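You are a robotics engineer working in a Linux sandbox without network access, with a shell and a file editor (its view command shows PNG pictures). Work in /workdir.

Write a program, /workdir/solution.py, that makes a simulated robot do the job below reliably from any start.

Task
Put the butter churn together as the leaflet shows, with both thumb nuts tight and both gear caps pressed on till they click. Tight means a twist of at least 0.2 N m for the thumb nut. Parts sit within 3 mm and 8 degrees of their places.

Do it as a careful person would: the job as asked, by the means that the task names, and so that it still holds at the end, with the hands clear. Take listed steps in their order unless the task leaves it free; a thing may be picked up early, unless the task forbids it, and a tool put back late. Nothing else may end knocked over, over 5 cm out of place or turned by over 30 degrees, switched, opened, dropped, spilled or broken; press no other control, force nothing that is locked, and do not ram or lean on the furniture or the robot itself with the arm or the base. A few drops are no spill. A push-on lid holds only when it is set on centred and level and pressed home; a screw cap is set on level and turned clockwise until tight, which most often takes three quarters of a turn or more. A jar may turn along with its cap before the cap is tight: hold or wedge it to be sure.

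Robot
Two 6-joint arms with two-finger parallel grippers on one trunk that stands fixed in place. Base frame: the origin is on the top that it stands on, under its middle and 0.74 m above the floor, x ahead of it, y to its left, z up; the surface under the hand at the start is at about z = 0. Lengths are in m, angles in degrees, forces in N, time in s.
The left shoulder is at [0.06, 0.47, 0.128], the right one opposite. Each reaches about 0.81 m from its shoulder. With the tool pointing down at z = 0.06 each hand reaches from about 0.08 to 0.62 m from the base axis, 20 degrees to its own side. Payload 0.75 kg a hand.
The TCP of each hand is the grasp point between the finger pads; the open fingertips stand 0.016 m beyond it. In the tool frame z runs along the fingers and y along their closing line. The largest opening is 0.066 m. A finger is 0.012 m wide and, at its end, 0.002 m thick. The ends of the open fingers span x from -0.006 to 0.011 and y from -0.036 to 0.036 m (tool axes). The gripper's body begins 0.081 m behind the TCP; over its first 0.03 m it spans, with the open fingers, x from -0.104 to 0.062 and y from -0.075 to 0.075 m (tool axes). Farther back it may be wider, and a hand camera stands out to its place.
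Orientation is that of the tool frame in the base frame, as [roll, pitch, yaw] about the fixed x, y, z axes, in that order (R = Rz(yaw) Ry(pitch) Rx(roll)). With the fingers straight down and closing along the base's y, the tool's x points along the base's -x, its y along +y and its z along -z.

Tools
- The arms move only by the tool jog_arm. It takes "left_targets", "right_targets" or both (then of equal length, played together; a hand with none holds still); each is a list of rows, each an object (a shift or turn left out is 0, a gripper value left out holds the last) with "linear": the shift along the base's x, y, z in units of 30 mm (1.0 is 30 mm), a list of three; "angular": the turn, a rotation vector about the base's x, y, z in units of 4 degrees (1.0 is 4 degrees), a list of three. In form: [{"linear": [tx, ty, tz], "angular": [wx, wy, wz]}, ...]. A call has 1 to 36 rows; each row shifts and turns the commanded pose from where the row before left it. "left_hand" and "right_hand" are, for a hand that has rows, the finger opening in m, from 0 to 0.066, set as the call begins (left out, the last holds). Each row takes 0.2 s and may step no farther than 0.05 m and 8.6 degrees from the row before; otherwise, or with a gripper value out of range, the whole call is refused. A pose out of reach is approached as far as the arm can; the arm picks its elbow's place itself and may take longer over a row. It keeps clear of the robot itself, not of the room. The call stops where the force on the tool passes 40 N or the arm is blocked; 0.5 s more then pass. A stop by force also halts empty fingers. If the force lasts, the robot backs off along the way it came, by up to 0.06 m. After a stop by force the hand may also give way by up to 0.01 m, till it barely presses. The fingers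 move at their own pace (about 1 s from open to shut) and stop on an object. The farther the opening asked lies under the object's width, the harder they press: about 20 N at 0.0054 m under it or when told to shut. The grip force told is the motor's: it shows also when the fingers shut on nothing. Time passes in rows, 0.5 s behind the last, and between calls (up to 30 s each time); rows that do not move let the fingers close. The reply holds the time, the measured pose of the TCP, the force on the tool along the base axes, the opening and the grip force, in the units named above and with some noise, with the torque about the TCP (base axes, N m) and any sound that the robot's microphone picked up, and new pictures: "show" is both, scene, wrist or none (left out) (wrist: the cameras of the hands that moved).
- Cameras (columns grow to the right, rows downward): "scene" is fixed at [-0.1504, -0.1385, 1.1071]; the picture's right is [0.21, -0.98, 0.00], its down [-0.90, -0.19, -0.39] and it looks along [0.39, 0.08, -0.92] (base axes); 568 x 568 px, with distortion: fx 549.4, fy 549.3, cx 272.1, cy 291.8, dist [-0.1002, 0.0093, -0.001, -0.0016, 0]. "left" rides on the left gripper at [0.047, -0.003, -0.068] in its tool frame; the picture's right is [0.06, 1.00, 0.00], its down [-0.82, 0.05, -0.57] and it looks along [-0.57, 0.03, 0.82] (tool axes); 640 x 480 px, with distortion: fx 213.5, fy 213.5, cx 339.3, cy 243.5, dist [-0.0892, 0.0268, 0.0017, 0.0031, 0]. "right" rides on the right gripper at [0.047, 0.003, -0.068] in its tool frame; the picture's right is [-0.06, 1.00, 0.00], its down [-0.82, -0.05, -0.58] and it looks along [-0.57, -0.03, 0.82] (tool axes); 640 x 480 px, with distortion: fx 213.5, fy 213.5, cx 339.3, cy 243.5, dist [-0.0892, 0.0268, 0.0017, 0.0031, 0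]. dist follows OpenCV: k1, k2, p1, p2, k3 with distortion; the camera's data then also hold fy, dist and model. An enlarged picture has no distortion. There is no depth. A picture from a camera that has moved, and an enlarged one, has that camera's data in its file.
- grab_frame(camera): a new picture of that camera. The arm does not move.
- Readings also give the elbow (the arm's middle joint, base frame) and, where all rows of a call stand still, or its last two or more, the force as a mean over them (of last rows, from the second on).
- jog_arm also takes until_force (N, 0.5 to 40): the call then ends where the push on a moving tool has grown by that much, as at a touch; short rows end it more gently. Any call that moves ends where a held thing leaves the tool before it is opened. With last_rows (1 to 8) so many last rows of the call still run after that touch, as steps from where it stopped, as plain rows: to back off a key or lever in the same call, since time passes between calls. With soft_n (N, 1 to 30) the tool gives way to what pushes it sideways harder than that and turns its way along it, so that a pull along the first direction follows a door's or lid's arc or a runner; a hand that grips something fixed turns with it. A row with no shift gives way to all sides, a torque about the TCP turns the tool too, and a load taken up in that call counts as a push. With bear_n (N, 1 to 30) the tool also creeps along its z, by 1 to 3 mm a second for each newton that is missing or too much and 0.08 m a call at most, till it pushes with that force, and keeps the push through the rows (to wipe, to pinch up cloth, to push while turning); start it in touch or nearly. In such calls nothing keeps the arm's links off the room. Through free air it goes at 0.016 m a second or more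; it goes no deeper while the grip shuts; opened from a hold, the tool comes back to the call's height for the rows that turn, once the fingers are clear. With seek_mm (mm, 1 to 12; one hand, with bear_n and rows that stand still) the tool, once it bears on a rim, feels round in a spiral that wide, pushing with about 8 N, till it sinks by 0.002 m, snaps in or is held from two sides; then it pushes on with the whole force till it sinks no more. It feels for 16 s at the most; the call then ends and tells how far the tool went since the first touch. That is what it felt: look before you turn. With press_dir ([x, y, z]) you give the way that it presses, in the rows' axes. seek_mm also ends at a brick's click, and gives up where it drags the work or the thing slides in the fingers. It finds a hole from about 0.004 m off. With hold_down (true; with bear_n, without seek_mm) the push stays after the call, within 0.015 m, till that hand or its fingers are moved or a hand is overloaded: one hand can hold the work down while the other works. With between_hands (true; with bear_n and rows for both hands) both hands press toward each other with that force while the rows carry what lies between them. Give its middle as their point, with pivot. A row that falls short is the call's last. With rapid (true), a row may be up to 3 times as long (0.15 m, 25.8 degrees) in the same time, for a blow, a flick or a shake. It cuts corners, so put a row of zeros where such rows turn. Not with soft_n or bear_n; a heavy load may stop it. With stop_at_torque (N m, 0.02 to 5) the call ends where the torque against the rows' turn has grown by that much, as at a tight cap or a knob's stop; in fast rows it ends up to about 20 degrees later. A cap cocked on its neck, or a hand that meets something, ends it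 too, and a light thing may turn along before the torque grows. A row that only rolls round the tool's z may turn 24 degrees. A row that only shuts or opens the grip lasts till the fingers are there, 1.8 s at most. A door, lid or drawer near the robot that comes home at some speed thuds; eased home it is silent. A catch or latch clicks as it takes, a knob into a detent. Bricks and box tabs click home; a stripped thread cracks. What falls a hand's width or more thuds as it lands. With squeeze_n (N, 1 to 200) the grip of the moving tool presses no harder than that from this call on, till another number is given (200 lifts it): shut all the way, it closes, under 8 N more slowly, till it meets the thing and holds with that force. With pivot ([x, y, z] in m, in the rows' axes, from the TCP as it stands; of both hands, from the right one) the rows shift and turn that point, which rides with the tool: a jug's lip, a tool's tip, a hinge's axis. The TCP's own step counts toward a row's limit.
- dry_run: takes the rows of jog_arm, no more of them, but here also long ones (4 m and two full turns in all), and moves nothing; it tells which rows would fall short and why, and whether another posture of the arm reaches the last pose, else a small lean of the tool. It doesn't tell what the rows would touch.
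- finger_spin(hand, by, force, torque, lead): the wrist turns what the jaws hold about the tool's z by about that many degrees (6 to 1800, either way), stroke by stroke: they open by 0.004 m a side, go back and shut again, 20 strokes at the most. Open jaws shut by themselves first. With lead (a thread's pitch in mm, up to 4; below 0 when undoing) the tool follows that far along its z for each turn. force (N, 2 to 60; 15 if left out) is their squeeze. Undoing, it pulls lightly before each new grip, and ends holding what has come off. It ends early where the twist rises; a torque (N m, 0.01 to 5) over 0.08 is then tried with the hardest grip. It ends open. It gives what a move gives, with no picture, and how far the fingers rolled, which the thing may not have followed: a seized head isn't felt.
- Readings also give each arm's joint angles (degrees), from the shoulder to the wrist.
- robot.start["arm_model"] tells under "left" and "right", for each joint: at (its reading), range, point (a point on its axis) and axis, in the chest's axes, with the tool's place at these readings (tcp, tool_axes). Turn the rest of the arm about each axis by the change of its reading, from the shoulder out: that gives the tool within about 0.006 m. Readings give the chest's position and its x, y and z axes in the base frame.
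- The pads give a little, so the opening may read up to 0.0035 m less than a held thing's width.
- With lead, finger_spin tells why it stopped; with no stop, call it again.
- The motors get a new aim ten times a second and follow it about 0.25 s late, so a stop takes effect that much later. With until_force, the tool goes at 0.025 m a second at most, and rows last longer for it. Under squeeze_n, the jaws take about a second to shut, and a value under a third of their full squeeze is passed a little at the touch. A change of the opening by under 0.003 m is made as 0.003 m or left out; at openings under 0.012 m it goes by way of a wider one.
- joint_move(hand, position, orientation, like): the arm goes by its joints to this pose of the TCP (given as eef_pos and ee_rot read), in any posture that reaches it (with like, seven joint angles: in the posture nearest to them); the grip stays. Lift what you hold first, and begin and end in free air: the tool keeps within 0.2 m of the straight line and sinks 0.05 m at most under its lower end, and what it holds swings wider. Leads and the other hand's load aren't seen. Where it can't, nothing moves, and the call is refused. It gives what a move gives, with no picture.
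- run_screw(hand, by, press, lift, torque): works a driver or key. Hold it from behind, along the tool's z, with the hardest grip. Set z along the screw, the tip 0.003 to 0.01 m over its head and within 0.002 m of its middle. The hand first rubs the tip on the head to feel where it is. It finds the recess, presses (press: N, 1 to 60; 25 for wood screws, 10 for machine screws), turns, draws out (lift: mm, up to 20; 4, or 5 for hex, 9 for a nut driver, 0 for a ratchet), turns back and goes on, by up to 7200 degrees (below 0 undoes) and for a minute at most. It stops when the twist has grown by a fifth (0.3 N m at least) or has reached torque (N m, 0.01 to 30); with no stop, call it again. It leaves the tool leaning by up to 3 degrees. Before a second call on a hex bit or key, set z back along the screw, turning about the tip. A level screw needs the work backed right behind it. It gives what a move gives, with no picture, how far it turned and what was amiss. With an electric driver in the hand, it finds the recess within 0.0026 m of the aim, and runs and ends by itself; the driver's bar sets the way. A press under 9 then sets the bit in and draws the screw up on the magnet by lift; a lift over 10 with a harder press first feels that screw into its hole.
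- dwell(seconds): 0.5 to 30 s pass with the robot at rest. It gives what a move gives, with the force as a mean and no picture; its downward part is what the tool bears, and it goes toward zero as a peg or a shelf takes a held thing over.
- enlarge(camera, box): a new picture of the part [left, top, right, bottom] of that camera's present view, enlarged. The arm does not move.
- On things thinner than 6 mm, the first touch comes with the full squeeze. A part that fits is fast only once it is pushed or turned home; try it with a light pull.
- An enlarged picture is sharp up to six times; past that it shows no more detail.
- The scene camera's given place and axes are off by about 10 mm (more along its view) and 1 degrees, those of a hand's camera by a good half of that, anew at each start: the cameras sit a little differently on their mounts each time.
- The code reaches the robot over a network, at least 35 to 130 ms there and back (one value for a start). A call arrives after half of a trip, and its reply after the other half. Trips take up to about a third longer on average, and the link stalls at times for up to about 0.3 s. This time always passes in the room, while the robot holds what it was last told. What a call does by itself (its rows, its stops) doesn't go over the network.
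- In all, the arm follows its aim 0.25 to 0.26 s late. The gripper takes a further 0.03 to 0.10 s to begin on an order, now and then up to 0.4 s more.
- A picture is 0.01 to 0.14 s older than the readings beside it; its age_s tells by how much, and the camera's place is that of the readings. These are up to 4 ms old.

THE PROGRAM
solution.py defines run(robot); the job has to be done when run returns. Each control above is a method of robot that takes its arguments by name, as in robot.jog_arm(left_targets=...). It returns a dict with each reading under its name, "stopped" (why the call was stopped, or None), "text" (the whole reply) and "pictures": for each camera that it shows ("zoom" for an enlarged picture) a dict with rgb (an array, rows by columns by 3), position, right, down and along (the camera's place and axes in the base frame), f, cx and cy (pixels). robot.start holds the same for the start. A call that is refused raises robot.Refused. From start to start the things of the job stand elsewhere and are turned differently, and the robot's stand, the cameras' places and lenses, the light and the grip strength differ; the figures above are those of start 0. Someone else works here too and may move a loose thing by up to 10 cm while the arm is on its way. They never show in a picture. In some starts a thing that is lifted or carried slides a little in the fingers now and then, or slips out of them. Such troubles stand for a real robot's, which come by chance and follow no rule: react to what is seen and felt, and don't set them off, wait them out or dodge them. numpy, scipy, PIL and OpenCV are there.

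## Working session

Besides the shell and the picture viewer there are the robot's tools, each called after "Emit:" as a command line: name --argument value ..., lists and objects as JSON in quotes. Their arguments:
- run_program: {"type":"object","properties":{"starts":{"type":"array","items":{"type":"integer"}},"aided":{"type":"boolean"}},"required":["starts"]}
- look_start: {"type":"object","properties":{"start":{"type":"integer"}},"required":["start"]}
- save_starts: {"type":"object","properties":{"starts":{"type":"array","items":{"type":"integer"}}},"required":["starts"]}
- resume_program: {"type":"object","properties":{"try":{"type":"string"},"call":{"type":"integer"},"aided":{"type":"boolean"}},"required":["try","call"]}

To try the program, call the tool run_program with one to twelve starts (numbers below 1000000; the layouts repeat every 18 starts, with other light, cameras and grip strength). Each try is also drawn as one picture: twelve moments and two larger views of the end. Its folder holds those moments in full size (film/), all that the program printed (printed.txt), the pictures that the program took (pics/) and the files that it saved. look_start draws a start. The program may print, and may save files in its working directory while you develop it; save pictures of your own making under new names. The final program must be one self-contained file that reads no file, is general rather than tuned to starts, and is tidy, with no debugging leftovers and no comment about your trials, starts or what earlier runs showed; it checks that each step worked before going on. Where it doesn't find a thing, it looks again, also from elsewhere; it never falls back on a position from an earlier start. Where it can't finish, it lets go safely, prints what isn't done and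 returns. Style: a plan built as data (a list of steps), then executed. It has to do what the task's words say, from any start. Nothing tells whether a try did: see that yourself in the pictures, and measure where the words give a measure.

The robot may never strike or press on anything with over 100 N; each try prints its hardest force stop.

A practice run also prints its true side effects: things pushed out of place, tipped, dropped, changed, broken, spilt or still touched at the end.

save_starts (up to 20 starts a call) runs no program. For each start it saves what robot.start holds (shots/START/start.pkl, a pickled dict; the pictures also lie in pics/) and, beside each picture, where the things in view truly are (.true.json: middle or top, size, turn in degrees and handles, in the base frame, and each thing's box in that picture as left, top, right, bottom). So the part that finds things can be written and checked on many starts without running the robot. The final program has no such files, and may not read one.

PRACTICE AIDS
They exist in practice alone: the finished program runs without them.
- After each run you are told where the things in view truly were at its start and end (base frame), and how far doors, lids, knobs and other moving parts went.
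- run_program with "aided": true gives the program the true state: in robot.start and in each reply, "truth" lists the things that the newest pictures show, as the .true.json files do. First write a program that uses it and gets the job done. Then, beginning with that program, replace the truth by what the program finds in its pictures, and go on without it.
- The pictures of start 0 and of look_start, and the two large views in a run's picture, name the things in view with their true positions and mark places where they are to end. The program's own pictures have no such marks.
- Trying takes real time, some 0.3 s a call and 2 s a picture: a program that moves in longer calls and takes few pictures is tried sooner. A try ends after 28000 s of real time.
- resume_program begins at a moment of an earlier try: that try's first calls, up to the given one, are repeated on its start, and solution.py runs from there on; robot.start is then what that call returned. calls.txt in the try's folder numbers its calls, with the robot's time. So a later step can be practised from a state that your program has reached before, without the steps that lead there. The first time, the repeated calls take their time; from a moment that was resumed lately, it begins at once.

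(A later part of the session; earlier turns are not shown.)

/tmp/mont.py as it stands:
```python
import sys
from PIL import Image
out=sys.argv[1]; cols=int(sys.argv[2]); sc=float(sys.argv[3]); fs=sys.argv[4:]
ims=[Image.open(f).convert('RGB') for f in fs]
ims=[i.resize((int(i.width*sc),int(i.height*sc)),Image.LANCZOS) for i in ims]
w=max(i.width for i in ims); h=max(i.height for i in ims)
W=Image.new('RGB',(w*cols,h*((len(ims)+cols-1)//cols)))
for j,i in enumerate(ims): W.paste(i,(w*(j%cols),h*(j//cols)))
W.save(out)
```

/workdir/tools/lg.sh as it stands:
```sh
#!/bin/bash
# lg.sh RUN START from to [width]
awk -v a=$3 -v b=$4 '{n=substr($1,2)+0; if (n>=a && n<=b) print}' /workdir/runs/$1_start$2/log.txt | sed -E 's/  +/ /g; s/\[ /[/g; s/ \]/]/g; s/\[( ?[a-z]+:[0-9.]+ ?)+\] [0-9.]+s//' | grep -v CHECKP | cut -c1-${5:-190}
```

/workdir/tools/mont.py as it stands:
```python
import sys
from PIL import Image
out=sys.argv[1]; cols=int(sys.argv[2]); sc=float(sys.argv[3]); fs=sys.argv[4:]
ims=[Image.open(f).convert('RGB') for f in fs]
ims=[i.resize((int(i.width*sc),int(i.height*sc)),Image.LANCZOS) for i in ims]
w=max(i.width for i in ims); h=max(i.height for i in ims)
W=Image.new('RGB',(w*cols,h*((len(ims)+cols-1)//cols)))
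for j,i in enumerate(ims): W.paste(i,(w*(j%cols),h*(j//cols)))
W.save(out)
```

```bash
cd /workdir; tools/lg.sh 025 7 0 100000 210 | grep -v "approach\|sink\|fingers" | head -120
```

```text
[33 39s] calib 0.79 [array([1.3, -0.2, -0.2, -2.5, -0.2, -1.4]), array([1.1, -0.2, 0.1, -2.3, -1.9, 0.4])] 3s
[33 39s] fit find_stand stand s=0.45 n=1823 d= [-114.3 -172.9 -0.5 0.2 -0. -24.5] at [318.4 -148.1 -0.5] yaw -91 tilt 0.2
[33 39s] things stand [318. -148. 72.] | lid [464. -491. 32.] | wheel [289. -430. 33.] | r cap [486. -33. 8.] | r cap [488. -69. 8.] | pacer [190. 193. 7.] | gear [203. -598. 5.] | b nut [322. -274. 7.] | b nut
[33 39s] STEP 4 set the lid onto the posts
[33 39s] WAY lid [464. -491. 32.] right cost 6.9 jaws 38 pick az 126 slant 1 slack 41 | end az 149 slant 0 slack 32 at [318. -148. 121.] 0.1s
[38 70s] loose lid s=0.55 n=752 d= [0.8 -1.1 1.2 0.1 -0.2 -0.7] mid [462.3 -491.4 32.9] yaw -115 tilt 0 TRUE [457. -492. 31.] foot 12 yaw -115 tilt 0 
[38 70s] WAY lid [463. -491. 33.] right cost 6.8 jaws 38 pick az 125 slant 1 slack 41 | end az 149 slant 0 slack 32 at [318. -148. 121.] 0.1s
[52 88s] load lid s=0.61 n=177 d= [0.4 0.8 0.7 1. -1. 0.3] mid [462.7 -491.2 32.9] yaw -115 tilt 0 open 20.9 grip 32.8 TRUE [457. -492. 31.] foot 12 yaw -115 tilt 0 
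[55 93s] load lid s=0.59 n=175 d= [0.1 0.3 0.3 0.4 0.4 0.] mid [325.1 -152.4 198.8] yaw -90 tilt 2 open 20.9 grip 33.3 TRUE [322. -151. 198.] foot 177 yaw -91 tilt 1 
[61 97s] fit churn stand s=0.29 n=71 d= [0.5 0.4 -0.7 0. 0. 1.1] at [318.8 -148.6 -1.2] yaw -89 tilt 0.0
[61 97s] fit churn stand s=0.29 n=71 d= [0.3 0.5 -0.7 0. 0. 21.1] at [318.8 -148.6 -1.2] yaw -89 tilt 0.0
[61 97s] ## setback (set the lid onto the posts): the stand is not where it was
[64 104s] load lid s=0.59 n=178 d= [0.2 -0.1 -0.2 0. 0. -0.2] mid [461.9 -488.3 82.1] yaw -115 tilt 2 open 20.9 grip 32.9 TRUE [457. -489. 80.] foot 58 yaw -115 tilt 2 
[111 153s] calib 0.82 [array([1.4, -0.2, -0.2, -2.6, -0.2, -1.4]), array([1.1, -0.2, 0. , -2.3, -1.8, 0.4])] 3s
[111 153s] fit find_stand stand s=0.44 n=1964 d= [-0.4 0.1 -0.2 0.2 0.1 -0.1] at [318.5 -147.7 -0.2] yaw -91 tilt 0.5
[111 153s] things stand [318. -148. 72.] | lid [464. -491. 34.] | wheel [288. -429. 35.] | r cap [488. -69. 7.] | r cap [487. -32. 7.] | pacer [190. 193. 9.] | gear [203. -598. 5.] | b nut [322. -273. 8.] | b n
[111 153s] STEP 4 set the lid onto the posts
[111 153s] WAY lid [464. -491. 34.] right cost 8.0 jaws 38 pick az 156 slant 2 slack 18 | end az 179 slant 0 slack 32 at [317. -148. 121.] 0.1s
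[116 185s] loose lid s=0.53 n=572 d= [0.1 0. -1.9 0.1 0.7 0.] mid [464.1 -491.3 31.7] yaw -114 tilt 2 TRUE [457. -492. 31.] foot 12 yaw -115 tilt 0 
[116 185s] WAY lid [464. -491. 32.] right cost 8.0 jaws 38 pick az 156 slant 2 slack 17 | end az 179 slant 0 slack 32 at [317. -148. 121.] 0.1s
[129 201s] load lid s=0.55 n=242 d= [0.7 -0.5 0.4 -0.4 -0.2 0.5] mid [463.8 -492. 31.7] yaw -114 tilt 2 open 20.9 grip 33.4 TRUE [457. -493. 31.] foot 12 yaw -114 tilt 0 
[132 207s] load lid s=0.52 n=241 d= [0.3 0.2 0.3 0.9 0.4 -0.] mid [324.5 -152.4 199.] yaw -91 tilt 2 open 20.9 grip 33.0 TRUE [321. -151. 199.] foot 175 yaw -91 tilt 4 
[138 210s] fit churn stand s=0.56 n=139 d= [1.2 -1. -1.2 0. -0. 0.2] at [317.4 -148.9 -1.4] yaw -90 tilt 0.0
[140 212s] load lid s=0.51 n=241 d= [-0.1 -0.1 -0.1 -0.2 -0.1 0.] mid [314. -153.6 188.8] yaw -90 tilt 0 open 20.9 grip 33.6 TRUE [310. -153. 189.] foot 168 yaw -91 tilt 1 
[171 238s] fit churn stand s=0.54 n=286 d= [-0.7 0.1 -0.4 0. 0. 0.2] at [317.5 -148.1 -1.8] yaw -90 tilt 0.0
[171 238s] fit fitted lid s=0.57 n=580 d= [0. 0.3 -0.1 0.1 0.3 -0.1] at [317.8 -148.2 119.6] yaw -90 tilt 0.3
[171 238s] INSPECT lid height -0.1 miss [0.3 -0. -0.1] TRUE [314. -148. 137.] foot 118 yaw -91 tilt 0 TRUE [313. -148. 72.] foot 0 yaw -91 tilt 0
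[171 238s] ## done: set the lid onto the posts
[171 238s] STEP 5 set a thumb nut onto the left post
[171 238s] WAY thumb nut [322. -273. 8.] right cost 18.3 jaws 42 pick az -92 slant 21 slack 24 | end az 180 slant 20 slack 27 at [318. -70. 126.] 2.4s
[178 254s] loose thumb nut s=0.33 n=147 d= [-3.1 -9.6 4.4 -67.5 -0.5 5.3] mid [318.4 -276. 7.7] yaw 2 tilt 67 TRUE [315. -277. 13.] foot -6 yaw -127 tilt 65 
[178 254s] ## setback (set a thumb nut onto the left post): the thumb nut is not where it was seen
[208 293s] calib 0.86 [array([1.2, -0.3, -0.1, -2.5, -0.4, -1.5]), array([1.1, -0.1, -0.1, -2.3, -1.8, 0.4])] 3s
[208 293s] fit find_stand churn s=0.44 n=1789 d= [0.1 0.9 -1.6 0.3 0. -0.2] at [318.3 -148.1 -1.6] yaw -90 tilt 0.3
[208 293s] things stand [318. -148. 71.] | lid [318. -148. 138.] | wheel [289. -427. 34.] | r cap [487. -33. 8.] | r cap [488. -70. 7.] | pacer [190. 193. 7.] | gear [203. -598. 5.] | b nut [375. 180. 22.] | b 
[208 293s] STEP 5 set a thumb nut onto the left post
[208 293s] WAY thumb nut [375. 180. 22.] left cost 13.3 jaws 42 pick az -15 slant 21 slack 25 | end az -60 slant 20 slack 11 at [318. -70. 126.] 1.1s
[214 330s] loose thumb nut s=0.46 n=187 d= [2.2 -0.9 -1.3 -1.3 2.4 10.8] mid [377.5 179.1 20.6] yaw 11 tilt 1 TRUE [315. -277. 13.] foot -6 yaw -127 tilt 65 
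[214 330s] ## setback (set a thumb nut onto the left post): the thumb nut is not where it was seen
[244 367s] calib 0.84 [array([1.3, -0.2, -0.2, -2.5, -0.2, -1.4]), array([1.1, -0.1, -0. , -2.3, -1.8, 0.4])] 3s
[244 367s] fit find_stand churn s=0.41 n=1815 d= [2.7 0.4 -1.8 -0.1 0.1 -0.2] at [318.6 -147.3 -1.8] yaw -91 tilt 0.2
[244 367s] things stand [318. -147. 71.] | lid [318. -148. 138.] | wheel [289. -430. 33.] | r cap [487. -33. 7.] | r cap [488. -69. 7.] | pacer [190. 193. 8.] | gear [203. -598. 5.] | b nut [418. 217. 26.] | b 
[244 367s] STEP 5 set a thumb nut onto the left post
[246 367s] WAY thumb nut [193. -319. 5.] right cost 9.6 jaws 42 pick az 1 slant 4 slack 28 | end az 59 slant 0 slack 20 at [319. -70. 126.] 1.0s
[252 400s] loose thumb nut s=0.70 n=197 d= [-2.1 -0.3 2.5 -0. 2.9 0.4] mid [191.2 -319.1 7.4] yaw 1 tilt 1 TRUE [186. -318. 7.] foot 0 yaw 76 tilt 0 
[254 400s] WAY thumb nut [191. -319. 7.] right cost 7.9 jaws 42 pick az 1 slant 1 slack 29 | end az 59 slant 0 slack 20 at [319. -70. 126.] 0.9s
[265 412s] load thumb nut s=0.64 n=97 d= [-0.1 -0.8 -0.2 0.2 0.2 -3.8] mid [191.3 -319.7 7.1] yaw -3 tilt 1 open 24.9 grip 33.0 TRUE [186. -318. 7.] foot 0 yaw 72 tilt 0 
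[268 418s] load thumb nut s=0.67 n=97 d= [0. -0. -0.1 -0.2 -0.1 0.] mid [324.6 -66.8 174.4] yaw 74 tilt 2 open 24.9 grip 33.1 TRUE [322. -66. 174.] foot 166 yaw 148 tilt 2 
[272 421s] fit churn churn s=0.46 n=478 d= [0.3 -1.5 -0.3 0. 0. 0.1] at [317. -147.6 -2.2] yaw -91 tilt 0.0
[274 423s] load thumb nut s=0.66 n=97 d= [0. 0. -0. 0.1 -0. 0.] mid [317. -71.3 180.9] yaw 74 tilt 0 open 24.9 grip 33.5 TRUE [314. -71. 181.] foot 174 yaw 148 tilt 1 
[300 445s] fit churn churn s=0.49 n=448 d= [-0.4 0.8 2.2 0. 0. 0.2] at [317.8 -147.3 0.] yaw -90 tilt 0.0
[300 445s] fit fitted thumb nut s=0.70 n=196 d= [-0.6 0.5 4.6 -0.5 -0.4 -0.3] at [317.5 -69.7 132.] yaw 74 tilt 0.6
[300 445s] INSPECT thumb nut height 4.6 miss [-0.6 -0.4 4.6] TRUE [314. -70. 139.] foot 132 yaw 149 tilt 0 TRUE [313. -148. 72.] foot 0 yaw -91 tilt 0
[300 445s] ## done: set a thumb nut onto the left post
[300 445s] STEP 6 tighten the left thumb nut
[314 458s] fit pinch_nut thumb nut s=0.85 n=98 d= [-0.3 -1.2 0.1 0.1 -0. 0.1] at [318.6 -70.4 132.1] yaw 75 tilt 0.1
[319 462s] settle in 5: off [0.7 -0.4 0.8] F [0.2 0.9 0.2] rot [0.1 0.1 -0.1] open 38.9
[321 471s] stroke 332 asked 0.15 stopped False spin 165 F [-1.3 -1.1 2.8] T [-0.05, -0.09, 0.07] open 24.8 33.2 TRUE [315. -70. 138.] foot 131 yaw 178 tilt 0
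[324 476s] fit pinch_nut thumb nut s=0.80 n=98 d= [0.3 -0. -0.7 0.1 -0. -0.7] at [318.7 -70.1 131.5] yaw 74 tilt 0.1
[327 479s] settle in 3: off [-0.5 -0.1 0.3] F [-0.2 -0.9 -0.8] rot [0.1 0.2 0.4] open 38.8
[329 488s] stroke 331 asked 0.15 stopped False spin 166 F [-1.2 -0.2 0.9] T [-0.03, 0.14, 0.04] open 24.8 33.3 TRUE [313. -71. 137.] foot 130 yaw -146 tilt 0
[332 493s] fit pinch_nut thumb nut s=0.81 n=97 d= [-0.7 1.3 -0.9 0.1 -0.1 5.2] at [317.3 -70.4 130.5] yaw 79 tilt 0.1
[337 497s] settle in 5: off [0.5 0.4 1.5] F [-1.2 -1.1 -1.] rot [0.3 -0.1 0.1] open 38.8
[339 506s] stroke 331 asked 0.15 stopped False spin 165 F [1.9 1.3 -0.1] T [0.01, -0.06, 0.06] open 24.8 32.4 TRUE [314. -70. 136.] foot 129 yaw -111 tilt 0
[342 511s] fit pinch_nut thumb nut s=0.82 n=98 d= [0.7 -0.6 -1. 0.1 -0.1 -10.] at [317.9 -69.9 129.6] yaw 69 tilt 0.2
[345 513s] settle in 3: off [0.1 0.3 0.4] F [1.1 0. -0.3] rot [0.1 -0. 0.2] open 38.8
[347 523s] stroke 331 asked 0.15 stopped False spin 165 F [-0.3 1.7 2.3] T [-0.04, 0.13, 0.06] open 24.8 33.1 TRUE [312. -70. 135.] foot 128 yaw -74 tilt 0
[350 528s] fit pinch_nut thumb nut s=0.78 n=98 d= [-1.2 2. -0.8 0.1 -0.1 7.1] at [315.7 -70.3 128.8] yaw 76 tilt 0.1
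[354 531s] settle in 4: off [-0.1 -1.2 0.5] F [0. -0.9 -1.4] rot [0.4 -0. 0.1] open 38.8
[356 540s] stroke 331 asked 0.15 stopped False spin 166 F [-1.9 -0.6 -4.] T [0.11, 0.04, 0.08] open 24.9 32.8 TRUE [309. -68. 135.] foot 128 yaw -38 tilt 0
[359 545s] fit pinch_nut thumb nut s=0.77 n=98 d= [1.8 3.2 -0.9 0.1 -0.1 -8.7] at [313. -67.8 127.9] yaw 67 tilt 0.1
[363 548s] settle in 4: off [-0.6 -1.3 0.5] F [0. -0.4 -1.4] rot [-0.1 0.3 -0.1] open 38.9
[365 558s] stroke 331 asked 0.15 stopped False spin 166 F [0. 0.5 1.4] T [-0.11, 0.07, 0.06] open 24.8 33.3 TRUE [305. -67. 134.] foot 127 yaw -1 tilt 0
[368 563s] fit pinch_nut thumb nut s=0.78 n=97 d= [-0.9 4.3 -0.9 0.1 -0.1 -7.9] at [308.7 -67. 127.] yaw 59 tilt 0.1
[373 567s] settle in 5: off [-0.2 0.5 0.2] F [0.6 1.2 -1.1] rot [0.2 -0.2 -0.2] open 38.8
[375 574s] stroke 331 asked 0.15 stopped True spin 79 F [-0.3 0.5 0.4] T [-0.07, 0.03, -0.19] open 24.8 33.6 TRUE [302. -67. 133.] foot 126 yaw 123 tilt 0
[378 578s] fit pinch_nut thumb nut s=0.76 n=98 d= [-1.5 2.4 -0.6 0.1 -0.1 -10.7] at [305.9 -67. 126.4] yaw 49 tilt 0.1
[379 580s] settle in 1: off [-0.5 -0.2 1.1] F [-1.2 -1.3 -1.1] rot [-0.5 0.4 0.2] open 38.8
[381 584s] stroke 16 asked 0.28 stopped True spin -159 F [1.5 0.5 0.1] T [0.07, 0.11, 0.05] open 25.5 32.4 TRUE [302. -67. 133.] foot 126 yaw 116 tilt 0
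[384 585s] fit pinch_nut thumb nut s=0.76 n=97 d= [-0. 0. 0. 0.1 -0.1 -7.2] at [305.8 -67. 126.4] yaw 42 tilt 0.1
[390 590s] settle in 6: off [-0.8 -0.3 0.9] F [1.2 1.4 -1.3] rot [0.1 0.1 0.] open 38.5
[392 594s] stroke 16 asked 0.28 stopped True spin -161 F [0.2 0.7 0.1] T [0.0, 0.04, -0.17] open 24.8 33.4 TRUE [303. -67. 133.] foot 126 yaw 112 tilt 0
[393 597s] stroke 24 asked None stopped False spin -139 F [2.9 3.1 1.3] T [-0.14, -0.03, 0.37] open 25.8 32.7 TRUE [303. -67. 133.] foot 126 yaw 103 tilt 0
[400 602s] fit churn churn s=0.48 n=882 d= [0.6 3.9 -0.6 0. -0. 2.3] at [310. -145.1 -0.6] yaw -88 tilt 0.0
[400 602s] fit fitted thumb nut s=0.73 n=182 d= [-0.6 0. -0.9 0.4 -0.4 0.] at [306.9 -67.5 125.8] yaw 44 tilt 0.6
[400 602s] INSPECT thumb nut height -0.9 miss [-0.5 -0.4 -0.9] TRUE [303. -67. 133.] foot 126 yaw 103 tilt 0 TRUE [305. -145. 72.] foot 0 yaw -89 tilt 0
[400 602s] ## done: tighten the left thumb nut
[400 602s] STEP 7 set the other thumb nut onto the right post
[400 602s] WAY thumb nut [418. 217. 26.] FERRY left cost 20.1 jaws 42 pick az 108 slant 29 slack 18 | end az -120 slant 30 slack 28 at [165. -9. 0.] 7.0s
[406 629s] loose thumb nut s=0.19 n=127 d= [-2.2 -2.1 10.8 -148.3 -96.8 11.3] mid [414.5 214. 23.2] yaw 159 tilt 170 TRUE [303. -67. 133.] foot 126 yaw 103 tilt 0 
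[406 629s] ## setback (set the other thumb nut onto the right post): the thumb nut is not where it was seen
[436 667s] calib 0.85 [array([1.4, -0.2, -0.2, -2.6, -0.2, -1.3]), array([1.1, -0.1, -0. , -2.2, -1.8, 0.3])] 3s
[436 667s] fit find_stand churn s=0.44 n=1854 d= [-0.4 0.1 -1.5 0.3 0.1 -0.2] at [310. -144.7 -1.5] yaw -88 tilt 0.3
[436 667s] things stand [310. -145. 71.] | lid [310. -145. 138.] | b nut [307. -67. 132.] | wheel [288. -429. 35.] | r cap [488. -69. 8.] | r cap [487. -32. 8.] | pacer [190. 193. 8.] | gear [330. -281. 8.] | b
[436 667s] STEP 7 set the other thumb nut onto the right post
[436 667s] WAY thumb nut [308. -58. 111.] right cost 7.4 jaws 42 pick az 77 slant 5 slack 18 | end az 47 slant 0 slack 37 at [312. -223. 126.] 0.8s
[441 702s] loose thumb nut s=0.46 n=35 d= [1.4 -12.3 18. -64.7 -154.3 -4.3] mid [309.2 -69.4 116.] yaw 9 tilt 164 TRUE [303. -67. 133.] foot 126 yaw 103 tilt 0 
[441 702s] WAY thumb nut [309. -69. 116.] FERRY right cost 117.5 jaws 42 pick az 179 slant 31 slack 33 | end az -165 slant 45 slack 14 at [157. -7. 13.] 5.7s
[461 732s] STEP 7 set the other thumb nut onto the right post
[461 732s] WAY thumb nut [309. -69. 116.] FERRY left cost 118.0 jaws 42 pick az 111 slant 38 slack 23 | end az -165 slant 45 slack 25 at [157. -7. 13.] 5.7s
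[467 756s] loose thumb nut s=0.59 n=35 d= [10. 0.7 7. -10.4 -28.1 -12.3] mid [302.9 -63.6 111.9] yaw 40 tilt 165 TRUE [303. -67. 133.] foot 126 yaw 103 tilt 0 
[467 756s] WAY thumb nut [303. -64. 112.] FERRY left cost 121.2 jaws 42 pick az 127 slant 54 slack 23 | end az -165 slant 45 slack 25 at [157. -7. 13.] 5.5s
[489 804s] ## not done: set the other thumb nut onto the right post
[489 804s] ## not done: tighten the right thumb nut
```

```bash
cd /workdir; tools/lg.sh 025 16 0 100000 210 | grep -v "approach\|sink\|fingers" | head -70
```

```text
[33 39s] calib 0.73 [array([0.9, -0.2, -0.1, -1.7, -0.7, 0.2]), array([0.3, 0.1, -0.3, -0.7, -1.3, 1.7])] 3s
[33 39s] fit find_stand stand s=0.49 n=1965 d= [-157. -174.2 -0. 0.1 0. -4.3] at [308.6 -48.3 -0.] yaw -76 tilt 0.1
[33 39s] things stand [309. -48. 72.] | lid [457. -418. 32.] | wheel [248. -371. 35.] | r cap [406. 284. 20.] | r cap [487. 328. 8.] | pacer [367. 348. 21.] | gear [131. -122. 6.] | b nut [415. -203. 21.] | b n
[33 39s] STEP 0 stand the shaft in the jar's bearing
[33 39s] WAY shaft [406. 328. 81.] left cost 9.3 jaws 24 pick az 4 slant 20 slack 40 | end az -76 slant 20 slack 16 at [309. -48. 26.] 0.9s
[39 80s] loose shaft s=0.67 n=521 d= [1.1 -0.2 0.3 0.3 -0.2 -4.1] mid [406.6 327.4 81.5] yaw -1 tilt 0 TRUE [402. 326. 81.] foot 16 yaw -91 tilt 0 
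[39 80s] WAY shaft [407. 327. 82.] left cost 9.3 jaws 24 pick az -1 slant 20 slack 40 | end az -76 slant 20 slack 16 at [309. -48. 26.] 0.7s
[56 97s] load shaft s=0.68 n=218 d= [0.1 -0.4 0.5 0.2 -0.4 -0.5] mid [406.6 327.1 81.7] yaw -1 tilt 1 open 6.6 grip 27.2 TRUE [402. 326. 81.] foot 16 yaw -91 tilt 0 
[62 105s] fit churn stand s=0.57 n=835 d= [-1.1 1.2 1.2 -0. -0.1 -0.2] at [309.5 -46.9 1.2] yaw -76 tilt 0.1
[64 108s] load shaft s=0.67 n=241 d= [5.7 -0.2 -0.2 -0.1 -2.8 -0.3] mid [312.2 -48.5 128.7] yaw -77 tilt 2 open 6.6 grip 27.1 TRUE [306. -49. 128.] foot 63 yaw -169 tilt 2 
[68 113s] fit churn stand s=0.56 n=480 d= [0. 0.1 0.3 0. -0. 0.] at [309.7 -46.9 1.5] yaw -76 tilt 0.0
[70 114s] load shaft s=0.60 n=239 d= [0.1 0.1 -0.3 0.1 0.1 -1.4] mid [309.1 -45.2 135.9] yaw -78 tilt 1 open 6.6 grip 27.0 TRUE [303. -45. 135.] foot 71 yaw -169 tilt 0 
[94 134s] fit churn stand s=0.55 n=1102 d= [-0.1 -0.1 -0.7 0. -0.1 -0.] at [309.6 -46.9 0.8] yaw -76 tilt 0.1
[94 134s] fit fitted shaft s=0.60 n=522 d= [-0.3 0.3 0.4 0.1 -0.2 -9.1] at [309.8 -46.5 27.1] yaw -85 tilt 0.3
[94 134s] INSPECT shaft height 0.4 miss [0.3 0.4 0.4] TRUE [303. -47. 91.] foot 26 yaw -175 tilt 0 TRUE [303. -47. 72.] foot 0 yaw -77 tilt 0
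[94 134s] ## done: stand the shaft in the jar's bearing
[94 134s] STEP 1 slide a paddle onto the shaft
[94 134s] WAY paddle [191. 165. 9.] left cost 14.2 jaws 40 pick az 174 slant 16 slack 40 | end az -40 slant 20 slack 18 at [310. -46. 65.] 0.3s
[99 146s] loose paddle s=0.29 n=296 d= [-14.5 -6.2 7. -5.3 78.8 -2.8] mid [192. 158.1 6.3] yaw 35 tilt 71 TRUE [187. 162. 19.] foot -6 yaw 38 tilt 13 
[99 146s] ## setback (slide a paddle onto the shaft): the paddle is not where it was seen
[129 187s] calib 0.81 [array([0.8, -0.1, -0.2, -1.7, -0.6, 0.2]), array([0.4, 0.3, -0.3, -0.6, -1.3, 2.])] 3s
[129 187s] fit find_stand churn s=0.47 n=1820 d= [-0.7 1. -0.2 0. 0.1 -0.2] at [307.7 -47.1 -0.2] yaw -77 tilt 0.0
[129 187s] things stand [308. -47. 72.] | shaft [308. -47. 91.] | lid [457. -416. 31.] | wheel [249. -369. 35.] | r cap [405. 283. 20.] | r cap [486. 328. 9.] | pacer [367. 348. 21.] | gear [131. -121. 6.] | b 
[129 187s] STEP 1 slide a paddle onto the shaft
[131 187s] WAY paddle [270. 307. 24.] left cost 14.1 jaws 40 pick az -46 slant 20 slack 17 | end az -41 slant 20 slack 18 at [308. -47. 64.] 0.2s
[137 222s] loose paddle s=0.77 n=286 d= [2. -0.4 -0.6 -0.2 -0.2 -0.1] mid [272.2 306.2 23.5] yaw -1 tilt 0 TRUE [267. 307. 23.] foot 12 yaw -91 tilt 0 
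[139 222s] WAY paddle [272. 306. 23.] left cost 14.2 jaws 40 pick az -46 slant 20 slack 17 | end az -41 slant 20 slack 18 at [308. -47. 64.] 0.2s
[152 235s] load paddle s=0.66 n=116 d= [-0.7 2.7 0.2 -0.2 -0.6 0.5] mid [271.2 308.7 23.9] yaw 0 tilt 1 open 24.2 grip 27.1 TRUE [266. 309. 23.] foot 12 yaw -90 tilt 0 
[155 240s] load paddle s=0.61 n=113 d= [1.2 -1. -0.5 -2.7 -3.3 0.3] mid [316. -48.7 191.3] yaw 4 tilt 5 open 23.4 grip 27.3 TRUE [310. -50. 191.] foot 176 yaw -86 tilt 4 
[159 245s] fit churn churn s=0.51 n=749 d= [0.4 1.7 -0.2 0.1 -0.1 0.5] at [309.5 -47.1 -0.3] yaw -76 tilt 0.1
[159 245s] fit fitted shaft s=0.57 n=393 d= [-0. -0. -0. 0. -0.1 -0.2] at [309.6 -46.7 26.] yaw -85 tilt 0.1
[161 247s] load paddle s=0.63 n=112 d= [0.5 -0.6 -0.1 -1.8 -1.5 -0.2] mid [303.1 -39.9 196.4] yaw 5 tilt 3 open 23.4 grip 27.1 TRUE [298. -41. 196.] foot 183 yaw -86 tilt 2 
[212 289s] fit churn churn s=0.46 n=1120 d= [-1.3 -0.6 1. 0.1 0. 0.1] at [308.5 -46. 0.7] yaw -76 tilt 0.1
[212 289s] fit fitted paddle s=0.46 n=306 d= [0.5 -0.2 -0.3 0.3 -0.3 0.2] at [308.9 -46. 50.7] yaw 5 tilt 0.4
[212 289s] INSPECT paddle height -0.3 miss [0.5 -0.2 -0.3] TRUE [303. -48. 61.] foot 50 yaw -85 tilt 0 TRUE [303. -47. 72.] foot 0 yaw -77 tilt 0
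[212 289s] ## done: slide a paddle onto the shaft
[212 289s] STEP 2 slide the spacer onto the shaft
[212 289s] WAY spacer [367. 348. 21.] left cost 13.2 jaws 40 pick az -75 slant 18 slack 28 | end az -40 slant 20 slack 18 at [308. -46. 85.] 1.5s
[217 299s] loose spacer s=0.74 n=270 d= [1.9 -0.9 -0.9 -3. 1.8 5.7] mid [368.9 347.1 19.7] yaw 6 tilt 0 TRUE [364. 347. 19.] foot 12 yaw -151 tilt 0 
[217 299s] WAY spacer [369. 347. 20.] left cost 13.4 jaws 40 pick az -30 slant 20 slack 15 | end az -40 slant 20 slack 18 at [308. -46. 85.] 1.4s
[230 314s] load spacer s=0.75 n=87 d= [-0.2 1.1 0. 0.2 -0.1 -0.] mid [369.1 348.1 19.6] yaw 0 tilt 0 open 22.6 grip 27.4 TRUE [364. 348. 19.] foot 12 yaw -150 tilt 0 
[233 320s] load spacer s=0.68 n=86 d= [0. -0. -0.1 -0. -0. 0.] mid [313.6 -46.9 191.1] yaw -10 tilt 1 open 22.6 grip 26.8 TRUE [308. -48. 191.] foot 184 yaw -160 tilt 1 
[237 325s] fit churn churn s=0.46 n=639 d= [0.8 -0.1 -0.6 0.1 0. 0.2] at [308.6 -46.8 0.1] yaw -76 tilt 0.1
[237 325s] fit fitted shaft s=0.50 n=315 d= [0.1 0. 0.1 0. -0. -0.8] at [308.8 -46.4 26.5] yaw -86 tilt 0.1
[239 327s] load spacer s=0.69 n=86 d= [-0.1 0.1 0. 0. 0.1 0.] mid [312.4 -45.7 191.9] yaw -11 tilt 0 open 22.6 grip 27.2 TRUE [306. -46. 192.] foot 184 yaw -161 tilt 0 
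[280 360s] fit churn churn s=0.46 n=1068 d= [0.5 0.3 0.1 0.1 -0. -0.1] at [309. -47.2 0.2] yaw -76 tilt 0.1
[280 360s] fit fitted spacer s=0.69 n=225 d= [0.3 -0.4 0.3 0. 0.2 -7.6] at [309.2 -47.3 72.9] yaw -18 tilt 0.2
[280 360s] INSPECT spacer height 0.3 miss [0.3 -0.5 0.3] TRUE [303. -48. 79.] foot 72 yaw -158 tilt 0 TRUE [303. -47. 72.] foot 0 yaw -77 tilt 0
[280 360s] ## done: slide the spacer onto the shaft
[280 360s] STEP 3 slide the other paddle onto the shaft
[280 360s] WAY paddle [415. 321. 21.] left cost 15.5 jaws 33 pick az 29 slant 17 slack 38 | end az -41 slant 20 slack 17 at [309. -47. 87.] 0.2s
[285 371s] loose paddle s=0.36 n=298 d= [2.4 -7.2 14.9 -18.3 36.3 -13.4] mid [422.9 328.1 32.8] yaw 61 tilt 40 TRUE [187. 162. 19.] foot -6 yaw 38 tilt 13 
[285 371s] ## setback (slide the other paddle onto the shaft): the paddle is not where it was seen
[315 410s] calib 0.74 [array([0.7, -0.2, -0.1, -1.7, -0.7, 0.2]), array([0.4, 0.2, -0.4, -0.6, -1.2, 2.2])] 3s
[315 410s] fit find_stand churn s=0.48 n=1761 d= [0.5 -1.5 0. 0. 0.1 -0.6] at [307.6 -48. 0.] yaw -77 tilt 0.1
[315 410s] things stand [307. -48. 73.] | shaft [308. -48. 91.] | pacer [308. -48. 80.] | addle [308. -48. 61.] | lid [456. -417. 33.] | wheel [249. -370. 36.] | r cap [406. 283. 20.] | r cap [487. 327. 9.] | g
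[315 410s] STEP 3 slide the other paddle onto the shaft
[319 410s] WAY paddle [103. -569. 9.] none 0.8s
[339 410s] ## setback (slide the other paddle onto the shaft): no hand gets to the paddle
[339 410s] STEP 3 slide the other paddle onto the shaft
[343 410s] WAY paddle [103. -569. 9.] none 0.9s
[363 410s] ## setback (slide the other paddle onto the shaft): no hand gets to the paddle
[364 440s] ## not done: slide the other paddle onto the shaft
[364 440s] ## not done: set the lid onto the posts
```

```bash
cd /workdir; ls runs/025_start7/dbg | grep jpg | grep loose | head -20; ls runs/025_start16/dbg | grep jpg | grep loose; ls runs/025_start14/dbg | grep jpg | grep loose; tools/lg.sh 025 14 0 100000 210 | grep -v "approach\|sink\|fingers\|fit " | head -70
```

```text
004_38_loose-lid.jpg
005_38_loose-lid.jpg
018_116_loose-lid.jpg
019_116_loose-lid.jpg
031_178_loose-thumb-nut.jpg
032_178_loose-thumb-nut.jpg
036_214_loose-thumb-nut.jpg
037_214_loose-thumb-nut.jpg
041_252_loose-thumb-nut.jpg
042_252_loose-thumb-nut.jpg
067_406_loose-thumb-nut.jpg
068_406_loose-thumb-nut.jpg
072_441_loose-thumb-nut.jpg
073_441_loose-thumb-nut.jpg
074_467_loose-thumb-nut.jpg
075_467_loose-thumb-nut.jpg
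004_39_loose-shaft.jpg
005_39_loose-shaft.jpg
018_99_loose-paddle.jpg
019_99_loose-paddle.jpg
023_137_loose-paddle.jpg
024_137_loose-paddle.jpg
037_217_loose-spacer.jpg
038_217_loose-spacer.jpg
051_285_loose-paddle.jpg
052_285_loose-paddle.jpg
004_38_loose-shaft.jpg
005_38_loose-shaft.jpg
018_102_loose-lid.jpg
019_102_loose-lid.jpg
031_164_loose-bushing.jpg
032_164_loose-bushing.jpg
036_220_loose-bushing.jpg
037_220_loose-bushing.jpg
050_296_loose-small-gear.jpg
051_296_loose-small-gear.jpg
055_345_loose-small-gear.jpg
056_345_loose-small-gear.jpg
[33 38s] calib 0.84 [array([-1.2, 0.2, -0.6, 3. , -0.2, 0.4]), array([-0.1, -0.3, 0.2, 0.8, -1.2, 1.8])] 3s
[33 38s] things stand [320. -240. 72.] | lid [425. -515. 32.] | wheel [159. -623. 23.] | r cap [492. 38. 10.] | r cap [433. -138. 8.] | pacer [213. -183. 7.] | gear [429. -372. 14.] | b nut [260. -545. 19.] | b
[33 38s] STEP 0 stand the shaft in the jar's bearing
[33 38s] WAY shaft [397. 113. 83.] right cost 20.0 jaws 24 pick az 61 slant 40 slack 12 | end az -30 slant 40 slack 42 at [320. -240. 26.] 1.7s
[38 78s] loose shaft s=0.67 n=548 d= [-1.6 1.2 -1.1 0.6 -0.2 90.5] mid [395.3 113.2 81.9] yaw 91 tilt 0 TRUE [394. 112. 81.] foot 16 yaw -88 tilt 0 
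[38 78s] WAY shaft [395. 113. 82.] right cost 20.0 jaws 24 pick az 61 slant 40 slack 12 | end az -30 slant 40 slack 42 at [320. -240. 26.] 1.5s
[56 99s] load shaft s=0.61 n=239 d= [0.3 0.2 -0.4 -0.3 0.4 -0.7] mid [395.8 113.4 81.3] yaw 0 tilt 0 open 6.5 grip 33.2 TRUE [394. 112. 81.] foot 16 yaw -88 tilt 0 
[64 113s] load shaft s=0.69 n=240 d= [0.9 0.7 0. 0.5 -0.6 1.1] mid [324.3 -238.4 144.8] yaw -89 tilt 1 open 6.5 grip 32.5 TRUE [321. -240. 145.] foot 80 yaw -179 tilt 1 
[70 119s] load shaft s=0.69 n=240 d= [0. 0. 0. -0. -0. 0.2] mid [320.5 -243.7 134.2] yaw -90 tilt 1 open 6.5 grip 32.8 TRUE [318. -245. 135.] foot 69 yaw -179 tilt 1 
[97 144s] INSPECT shaft height 0.8 miss [-0. 0.3 0.8] TRUE [318. -240. 91.] foot 26 yaw -178 tilt 0 TRUE [318. -240. 72.] foot 0 yaw -90 tilt 0
[97 144s] ## done: stand the shaft in the jar's bearing
[97 144s] STEP 4 set the lid onto the posts
[97 144s] WAY lid [425. -515. 32.] right cost 7.8 jaws 38 pick az 150 slant 1 slack 15 | end az 150 slant 0 slack 40 at [321. -239. 121.] 0.1s
[102 157s] loose lid s=0.54 n=779 d= [-0.2 0.9 0.8 -1.9 0.3 -0.3] mid [426.1 -514.9 33.1] yaw -90 tilt 1 TRUE [423. -515. 31.] foot 12 yaw -90 tilt 0 
[102 157s] WAY lid [426. -515. 33.] right cost 7.8 jaws 38 pick az 150 slant 1 slack 16 | end az 150 slant 0 slack 40 at [321. -239. 121.] 0.1s
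[118 175s] load lid s=0.59 n=192 d= [-1.4 1.2 0.7 1. -0.7 -0.4] mid [426.7 -513.7 33.4] yaw -90 tilt 1 open 20.7 grip 33.2 TRUE [423. -514. 31.] foot 12 yaw -91 tilt 0 
[121 182s] load lid s=0.61 n=189 d= [0. 0.1 0.4 0.5 -0.2 -0.2] mid [329.8 -242.9 197.2] yaw -90 tilt 2 open 20.7 grip 33.0 TRUE [328. -243. 195.] foot 173 yaw -90 tilt 2 
[129 191s] load lid s=0.62 n=189 d= [-0. -0.1 -0.2 -0.1 0.1 -0.] mid [317.6 -238.1 187.3] yaw -89 tilt 1 open 20.7 grip 32.3 TRUE [315. -238. 185.] foot 166 yaw -89 tilt 0 
[159 218s] INSPECT lid height 0.5 miss [-0.5 -0.4 0.5] TRUE [317. -240. 137.] foot 118 yaw -90 tilt 0 TRUE [317. -240. 72.] foot 0 yaw -90 tilt 0
[159 218s] ## done: set the lid onto the posts
[159 218s] STEP 9 slide the bushing into the lid
[159 218s] WAY bushing [370. -20. 21.] right cost 6.4 jaws 41 pick az 59 slant 3 slack 15 | end az 33 slant 0 slack 37 at [320. -240. 118.] 0.6s
[164 228s] loose bushing s=0.76 n=226 d= [-1.2 0.1 -0.3 -1.9 1.4 -10.7] mid [369. -19.8 20.7] yaw -11 tilt 1 TRUE [368. -21. 20.] foot 12 yaw 169 tilt 0 
[164 228s] WAY bushing [369. -20. 21.] right cost 6.7 jaws 41 pick az 60 slant 11 slack 21 | end az 33 slant 10 slack 41 at [320. -240. 118.] 0.6s
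[185 258s] >> jog_arm stopped in row 8 (left hand): the arm was blocked (upper arm on something outside); the commanded pose is now the measured one the left upper arm leant on something, up to 41 N | hardest p
[185 258s] ## setback (slide the bushing into the lid): the left arm was stopped: stopped in row 8 (left hand): the arm was blocked (upper arm on something outside); the commanded pose is now the measured one
[186 260s] >> jog_arm None the left upper arm leant on something, up to 8 N | hardest press of base, trunk or arm so far: 35 N
[187 261s] >> jog_arm None hardest press of base, trunk or arm so far: 35 N
[189 263s] >> jog_arm None hardest press of base, trunk or arm so far: 35 N
[191 265s] >> jog_arm None hardest press of base, trunk or arm so far: 35 N
[193 268s] >> jog_arm None hardest press of base, trunk or arm so far: 35 N
[195 270s] >> jog_arm None hardest press of base, trunk or arm so far: 35 N
[197 272s] >> jog_arm None hardest press of base, trunk or arm so far: 35 N
[199 274s] >> jog_arm None hardest press of base, trunk or arm so far: 35 N
[201 278s] >> jog_arm None hardest press of base, trunk or arm so far: 35 N
[202 280s] >> jog_arm None hardest press of base, trunk or arm so far: 35 N
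[204 282s] >> jog_arm None hardest press of base, trunk or arm so far: 35 N
[206 284s] >> jog_arm None hardest press of base, trunk or arm so far: 35 N
[208 287s] >> jog_arm None hardest press of base, trunk or arm so far: 35 N
[210 289s] >> jog_arm None hardest press of base, trunk or arm so far: 35 N
[212 291s] >> jog_arm None hardest press of base, trunk or arm so far: 35 N
[214 294s] >> jog_arm None hardest press of base, trunk or arm so far: 35 N
[215 294s] calib 0.83 [array([-1.2, 0.1, -0.5, 3.1, -0.3, 0.3]), array([-0.2, -0.3, 0.1, 0.8, -1.1, 1.7])] 3s
[215 294s] things stand [320. -240. 71.] | lid [319. -240. 139.] | shaft [320. -239. 91.] | wheel [159. -624. 23.] | r cap [493. 39. 9.] | r cap [433. -139. 8.] | pacer [214. -183. 7.] | gear [431. -374. 11.] |
[215 294s] STEP 9 slide the bushing into the lid
[215 294s] WAY bushing [352. 27. 20.] right cost 7.5 jaws 41 pick az 90 slant 10 slack 14 | end az 33 slant 10 slack 41 at [320. -240. 118.] 1.0s
[216 323s] >> jog_arm None hardest press of base, trunk or arm so far: 35 N
[217 325s] >> jog_arm None hardest press of base, trunk or arm so far: 35 N
[219 327s] >> jog_arm None hardest press of base, trunk or arm so far: 35 N
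[220 327s] loose bushing s=0.74 n=223 d= [-0.7 -0.2 0.7 0.5 2.8 -3.9] mid [351.6 26.8 20.8] yaw -4 tilt 0 TRUE [349. 27. 20.] foot 12 yaw 163 tilt 0 
[220 327s] WAY bushing [352. 27. 21.] right cost 7.7 jaws 41 pick az 30 slant 10 slack 13 | end az 33 slant 10 slack 41 at [320. -240. 118.] 0.9s
[221 332s] >> jog_arm None hardest press of base, trunk or arm so far: 35 N
[222 333s] >> jog_arm None hardest press of base, trunk or arm so far: 35 N
[223 334s] >> jog_arm None hardest press of base, trunk or arm so far: 35 N
[224 335s] >> jog_arm None hardest press of base, trunk or arm so far: 35 N
[225 336s] >> jog_arm None hardest press of base, trunk or arm so far: 35 N
[226 337s] >> jog_arm None hardest press of base, trunk or arm so far: 35 N
[227 338s] >> jog_arm None hardest press of base, trunk or arm so far: 35 N
[228 338s] >> jog_arm None hardest press of base, trunk or arm so far: 35 N
[229 339s] >> jog_arm None hardest press of base, trunk or arm so far: 35 N
[230 340s] >> jog_arm None hardest press of base, trunk or arm so far: 35 N
[231 341s] >> jog_arm None hardest press of base, trunk or arm so far: 35 N
[232 342s] >> jog_arm None hardest press of base, trunk or arm so far: 35 N
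[233 344s] >> jog_arm None hardest press of base, trunk or arm so far: 35 N
[234 344s] load bushing s=0.65 n=92 d= [0.5 -0.1 0.6 -0.1 -0.1 0.] mid [351.7 26.5 21.4] yaw -0 tilt 0 open 23.5 grip 33.1 TRUE [349. 26. 20.] foot 12 yaw 164 tilt 0 
[235 345s] >> jog_arm None hardest press of base, trunk or arm so far: 35 N
[236 348s] >> jog_arm None hardest press of base, trunk or arm so far: 35 N
[237 348s] load bushing s=0.54 n=92 d= [0. 0. -0.2 0. 0.1 0.] mid [323.6 -232.8 206.5] yaw 3 tilt 1 open 23.5 grip 32.9 TRUE [322. -233. 206.] foot 198 yaw 167 tilt 1 
[238 350s] >> jog_arm None hardest press of base, trunk or arm so far: 35 N
[240 352s] >> jog_arm None hardest press of base, trunk or arm so far: 35 N
```

```bash
cd /workdir; python3 tools/mont.py /tmp/m.jpg 3 0.8 runs/025_start7/dbg/031_178*.jpg runs/025_start7/dbg/032_178*.jpg runs/025_start16/dbg/018_99*.jpg runs/025_start16/dbg/019_99*.jpg runs/025_start14/dbg/050_296*.jpg runs/025_start14/dbg/051_296*.jpg; tools/lg.sh 025 14 160 187 250; tools/lg.sh 025 14 240 100000 210 | grep -v "approach\|sink\|fingers\|fit \|hardest press of base, trunk or arm so far: 35 N$" | head -40
```

```text
[164 228s] loose bushing s=0.76 n=226 d= [-1.2 0.1 -0.3 -1.9 1.4 -10.7] mid [369. -19.8 20.7] yaw -11 tilt 1 TRUE [368. -21. 20.] foot 12 yaw 169 tilt 0 
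[164 228s] WAY bushing [369. -20. 21.] right cost 6.7 jaws 41 pick az 60 slant 11 slack 21 | end az 33 slant 10 slack 41 at [320. -240. 118.] 0.6s
[170 236s] approach 11.2 in 5: off [-0.2 -0.2 11.3] F [-0.8 -0.8 0.9] rot [0.3 -0.1 -0.2] open 40.8
[174 239s] sink -0.2 True in 4: off [1.1 0.8 -1.3] F [1.2 -0.1 0.8] rot [0.2 -0.2 -0.1] open 40.8 behind 2.8
[176 242s] ## setback (slide the bushing into the lid): the bushing is not in the fingers
[185 258s] >> jog_arm stopped in row 8 (left hand): the arm was blocked (upper arm on something outside); the commanded pose is now the measured one the left upper arm leant on something, up to 41 N | hardest press of base, trunk or arm so far: 35 N 
[185 258s] ## setback (slide the bushing into the lid): the left arm was stopped: stopped in row 8 (left hand): the arm was blocked (upper arm on something outside); the commanded pose is now the measured one
[186 260s] >> jog_arm None the left upper arm leant on something, up to 8 N | hardest press of base, trunk or arm so far: 35 N
[187 261s] >> jog_arm None hardest press of base, trunk or arm so far: 35 N
[243 354s] load bushing s=0.56 n=92 d= [-0.1 -0. 0. 0. 0.2 0.] mid [317.8 -235. 192.2] yaw 2 tilt 0 open 23.5 grip 33.2 TRUE [316. -235. 192.] foot 184 yaw 166 tilt 0 
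[291 396s] INSPECT bushing height 0.2 miss [0.2 -0. 0.2] TRUE [317. -240. 126.] foot 119 yaw 167 tilt 0 TRUE [317. -240. 72.] foot 0 yaw -90 tilt 0
[291 396s] ## done: slide the bushing into the lid
[291 396s] STEP 10 set the small gear onto the shaft
[291 396s] WAY small gear [431. -374. 11.] right cost 8.1 jaws 50 pick az 85 slant 3 slack 39 | end az 17 slant 10 slack 40 at [319. -239. 135.] 0.4s
[296 405s] loose small gear s=0.36 n=307 d= [-3.9 -1. 3.3 -14. 17.6 -37.8] mid [430.1 -375.7 14.2] yaw 31 tilt 30 TRUE [426. -376. 14.] foot -3 yaw -52 tilt 30 
[296 405s] ## setback (set the small gear onto the shaft): the small gear is not where it was seen
[326 445s] calib 0.82 [array([-1.1, 0.2, -0.6, 3. , -0.2, 0.4]), array([-0.2, -0.2, 0.1, 0.9, -1.1, 1.8])] 3s
[326 445s] things stand [320. -239. 71.] | lid [319. -240. 138.] | shaft [320. -239. 90.] | shing [319. -239. 126.] | wheel [159. -623. 23.] | r cap [433. -138. 8.] | r cap [492. 39. 10.] | pacer [213. -182. 7.
[326 445s] STEP 10 set the small gear onto the shaft
[335 445s] WAY small gear [195. -348. 7.] right cost 7.8 jaws 50 pick az -164 slant 1 slack 21 | end az 17 slant 0 slack 37 at [319. -239. 134.] 0.5s
[345 483s] loose small gear s=0.17 n=298 d= [0.5 -1.4 0.2 -2.7 3.5 68.5] mid [195.3 -349.4 7.6] yaw 69 tilt 5 TRUE [426. -376. 14.] foot -3 yaw -52 tilt 30 
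[345 483s] ## setback (set the small gear onto the shaft): the small gear is not where it was seen
[351 499s] >> jog_arm stopped in row 8 (left hand): the arm was blocked (upper arm on something outside); the commanded pose is now the measured one the left upper arm leant on something, up to 33 N | hardest p
[351 499s] ## setback (set the small gear onto the shaft): the left arm was stopped: stopped in row 8 (left hand): the arm was blocked (upper arm on something outside); the commanded pose is now the measured on
[352 501s] ## not done: set the small gear onto the shaft
[352 501s] ## not done: set the crank wheel onto the lid's axle
```

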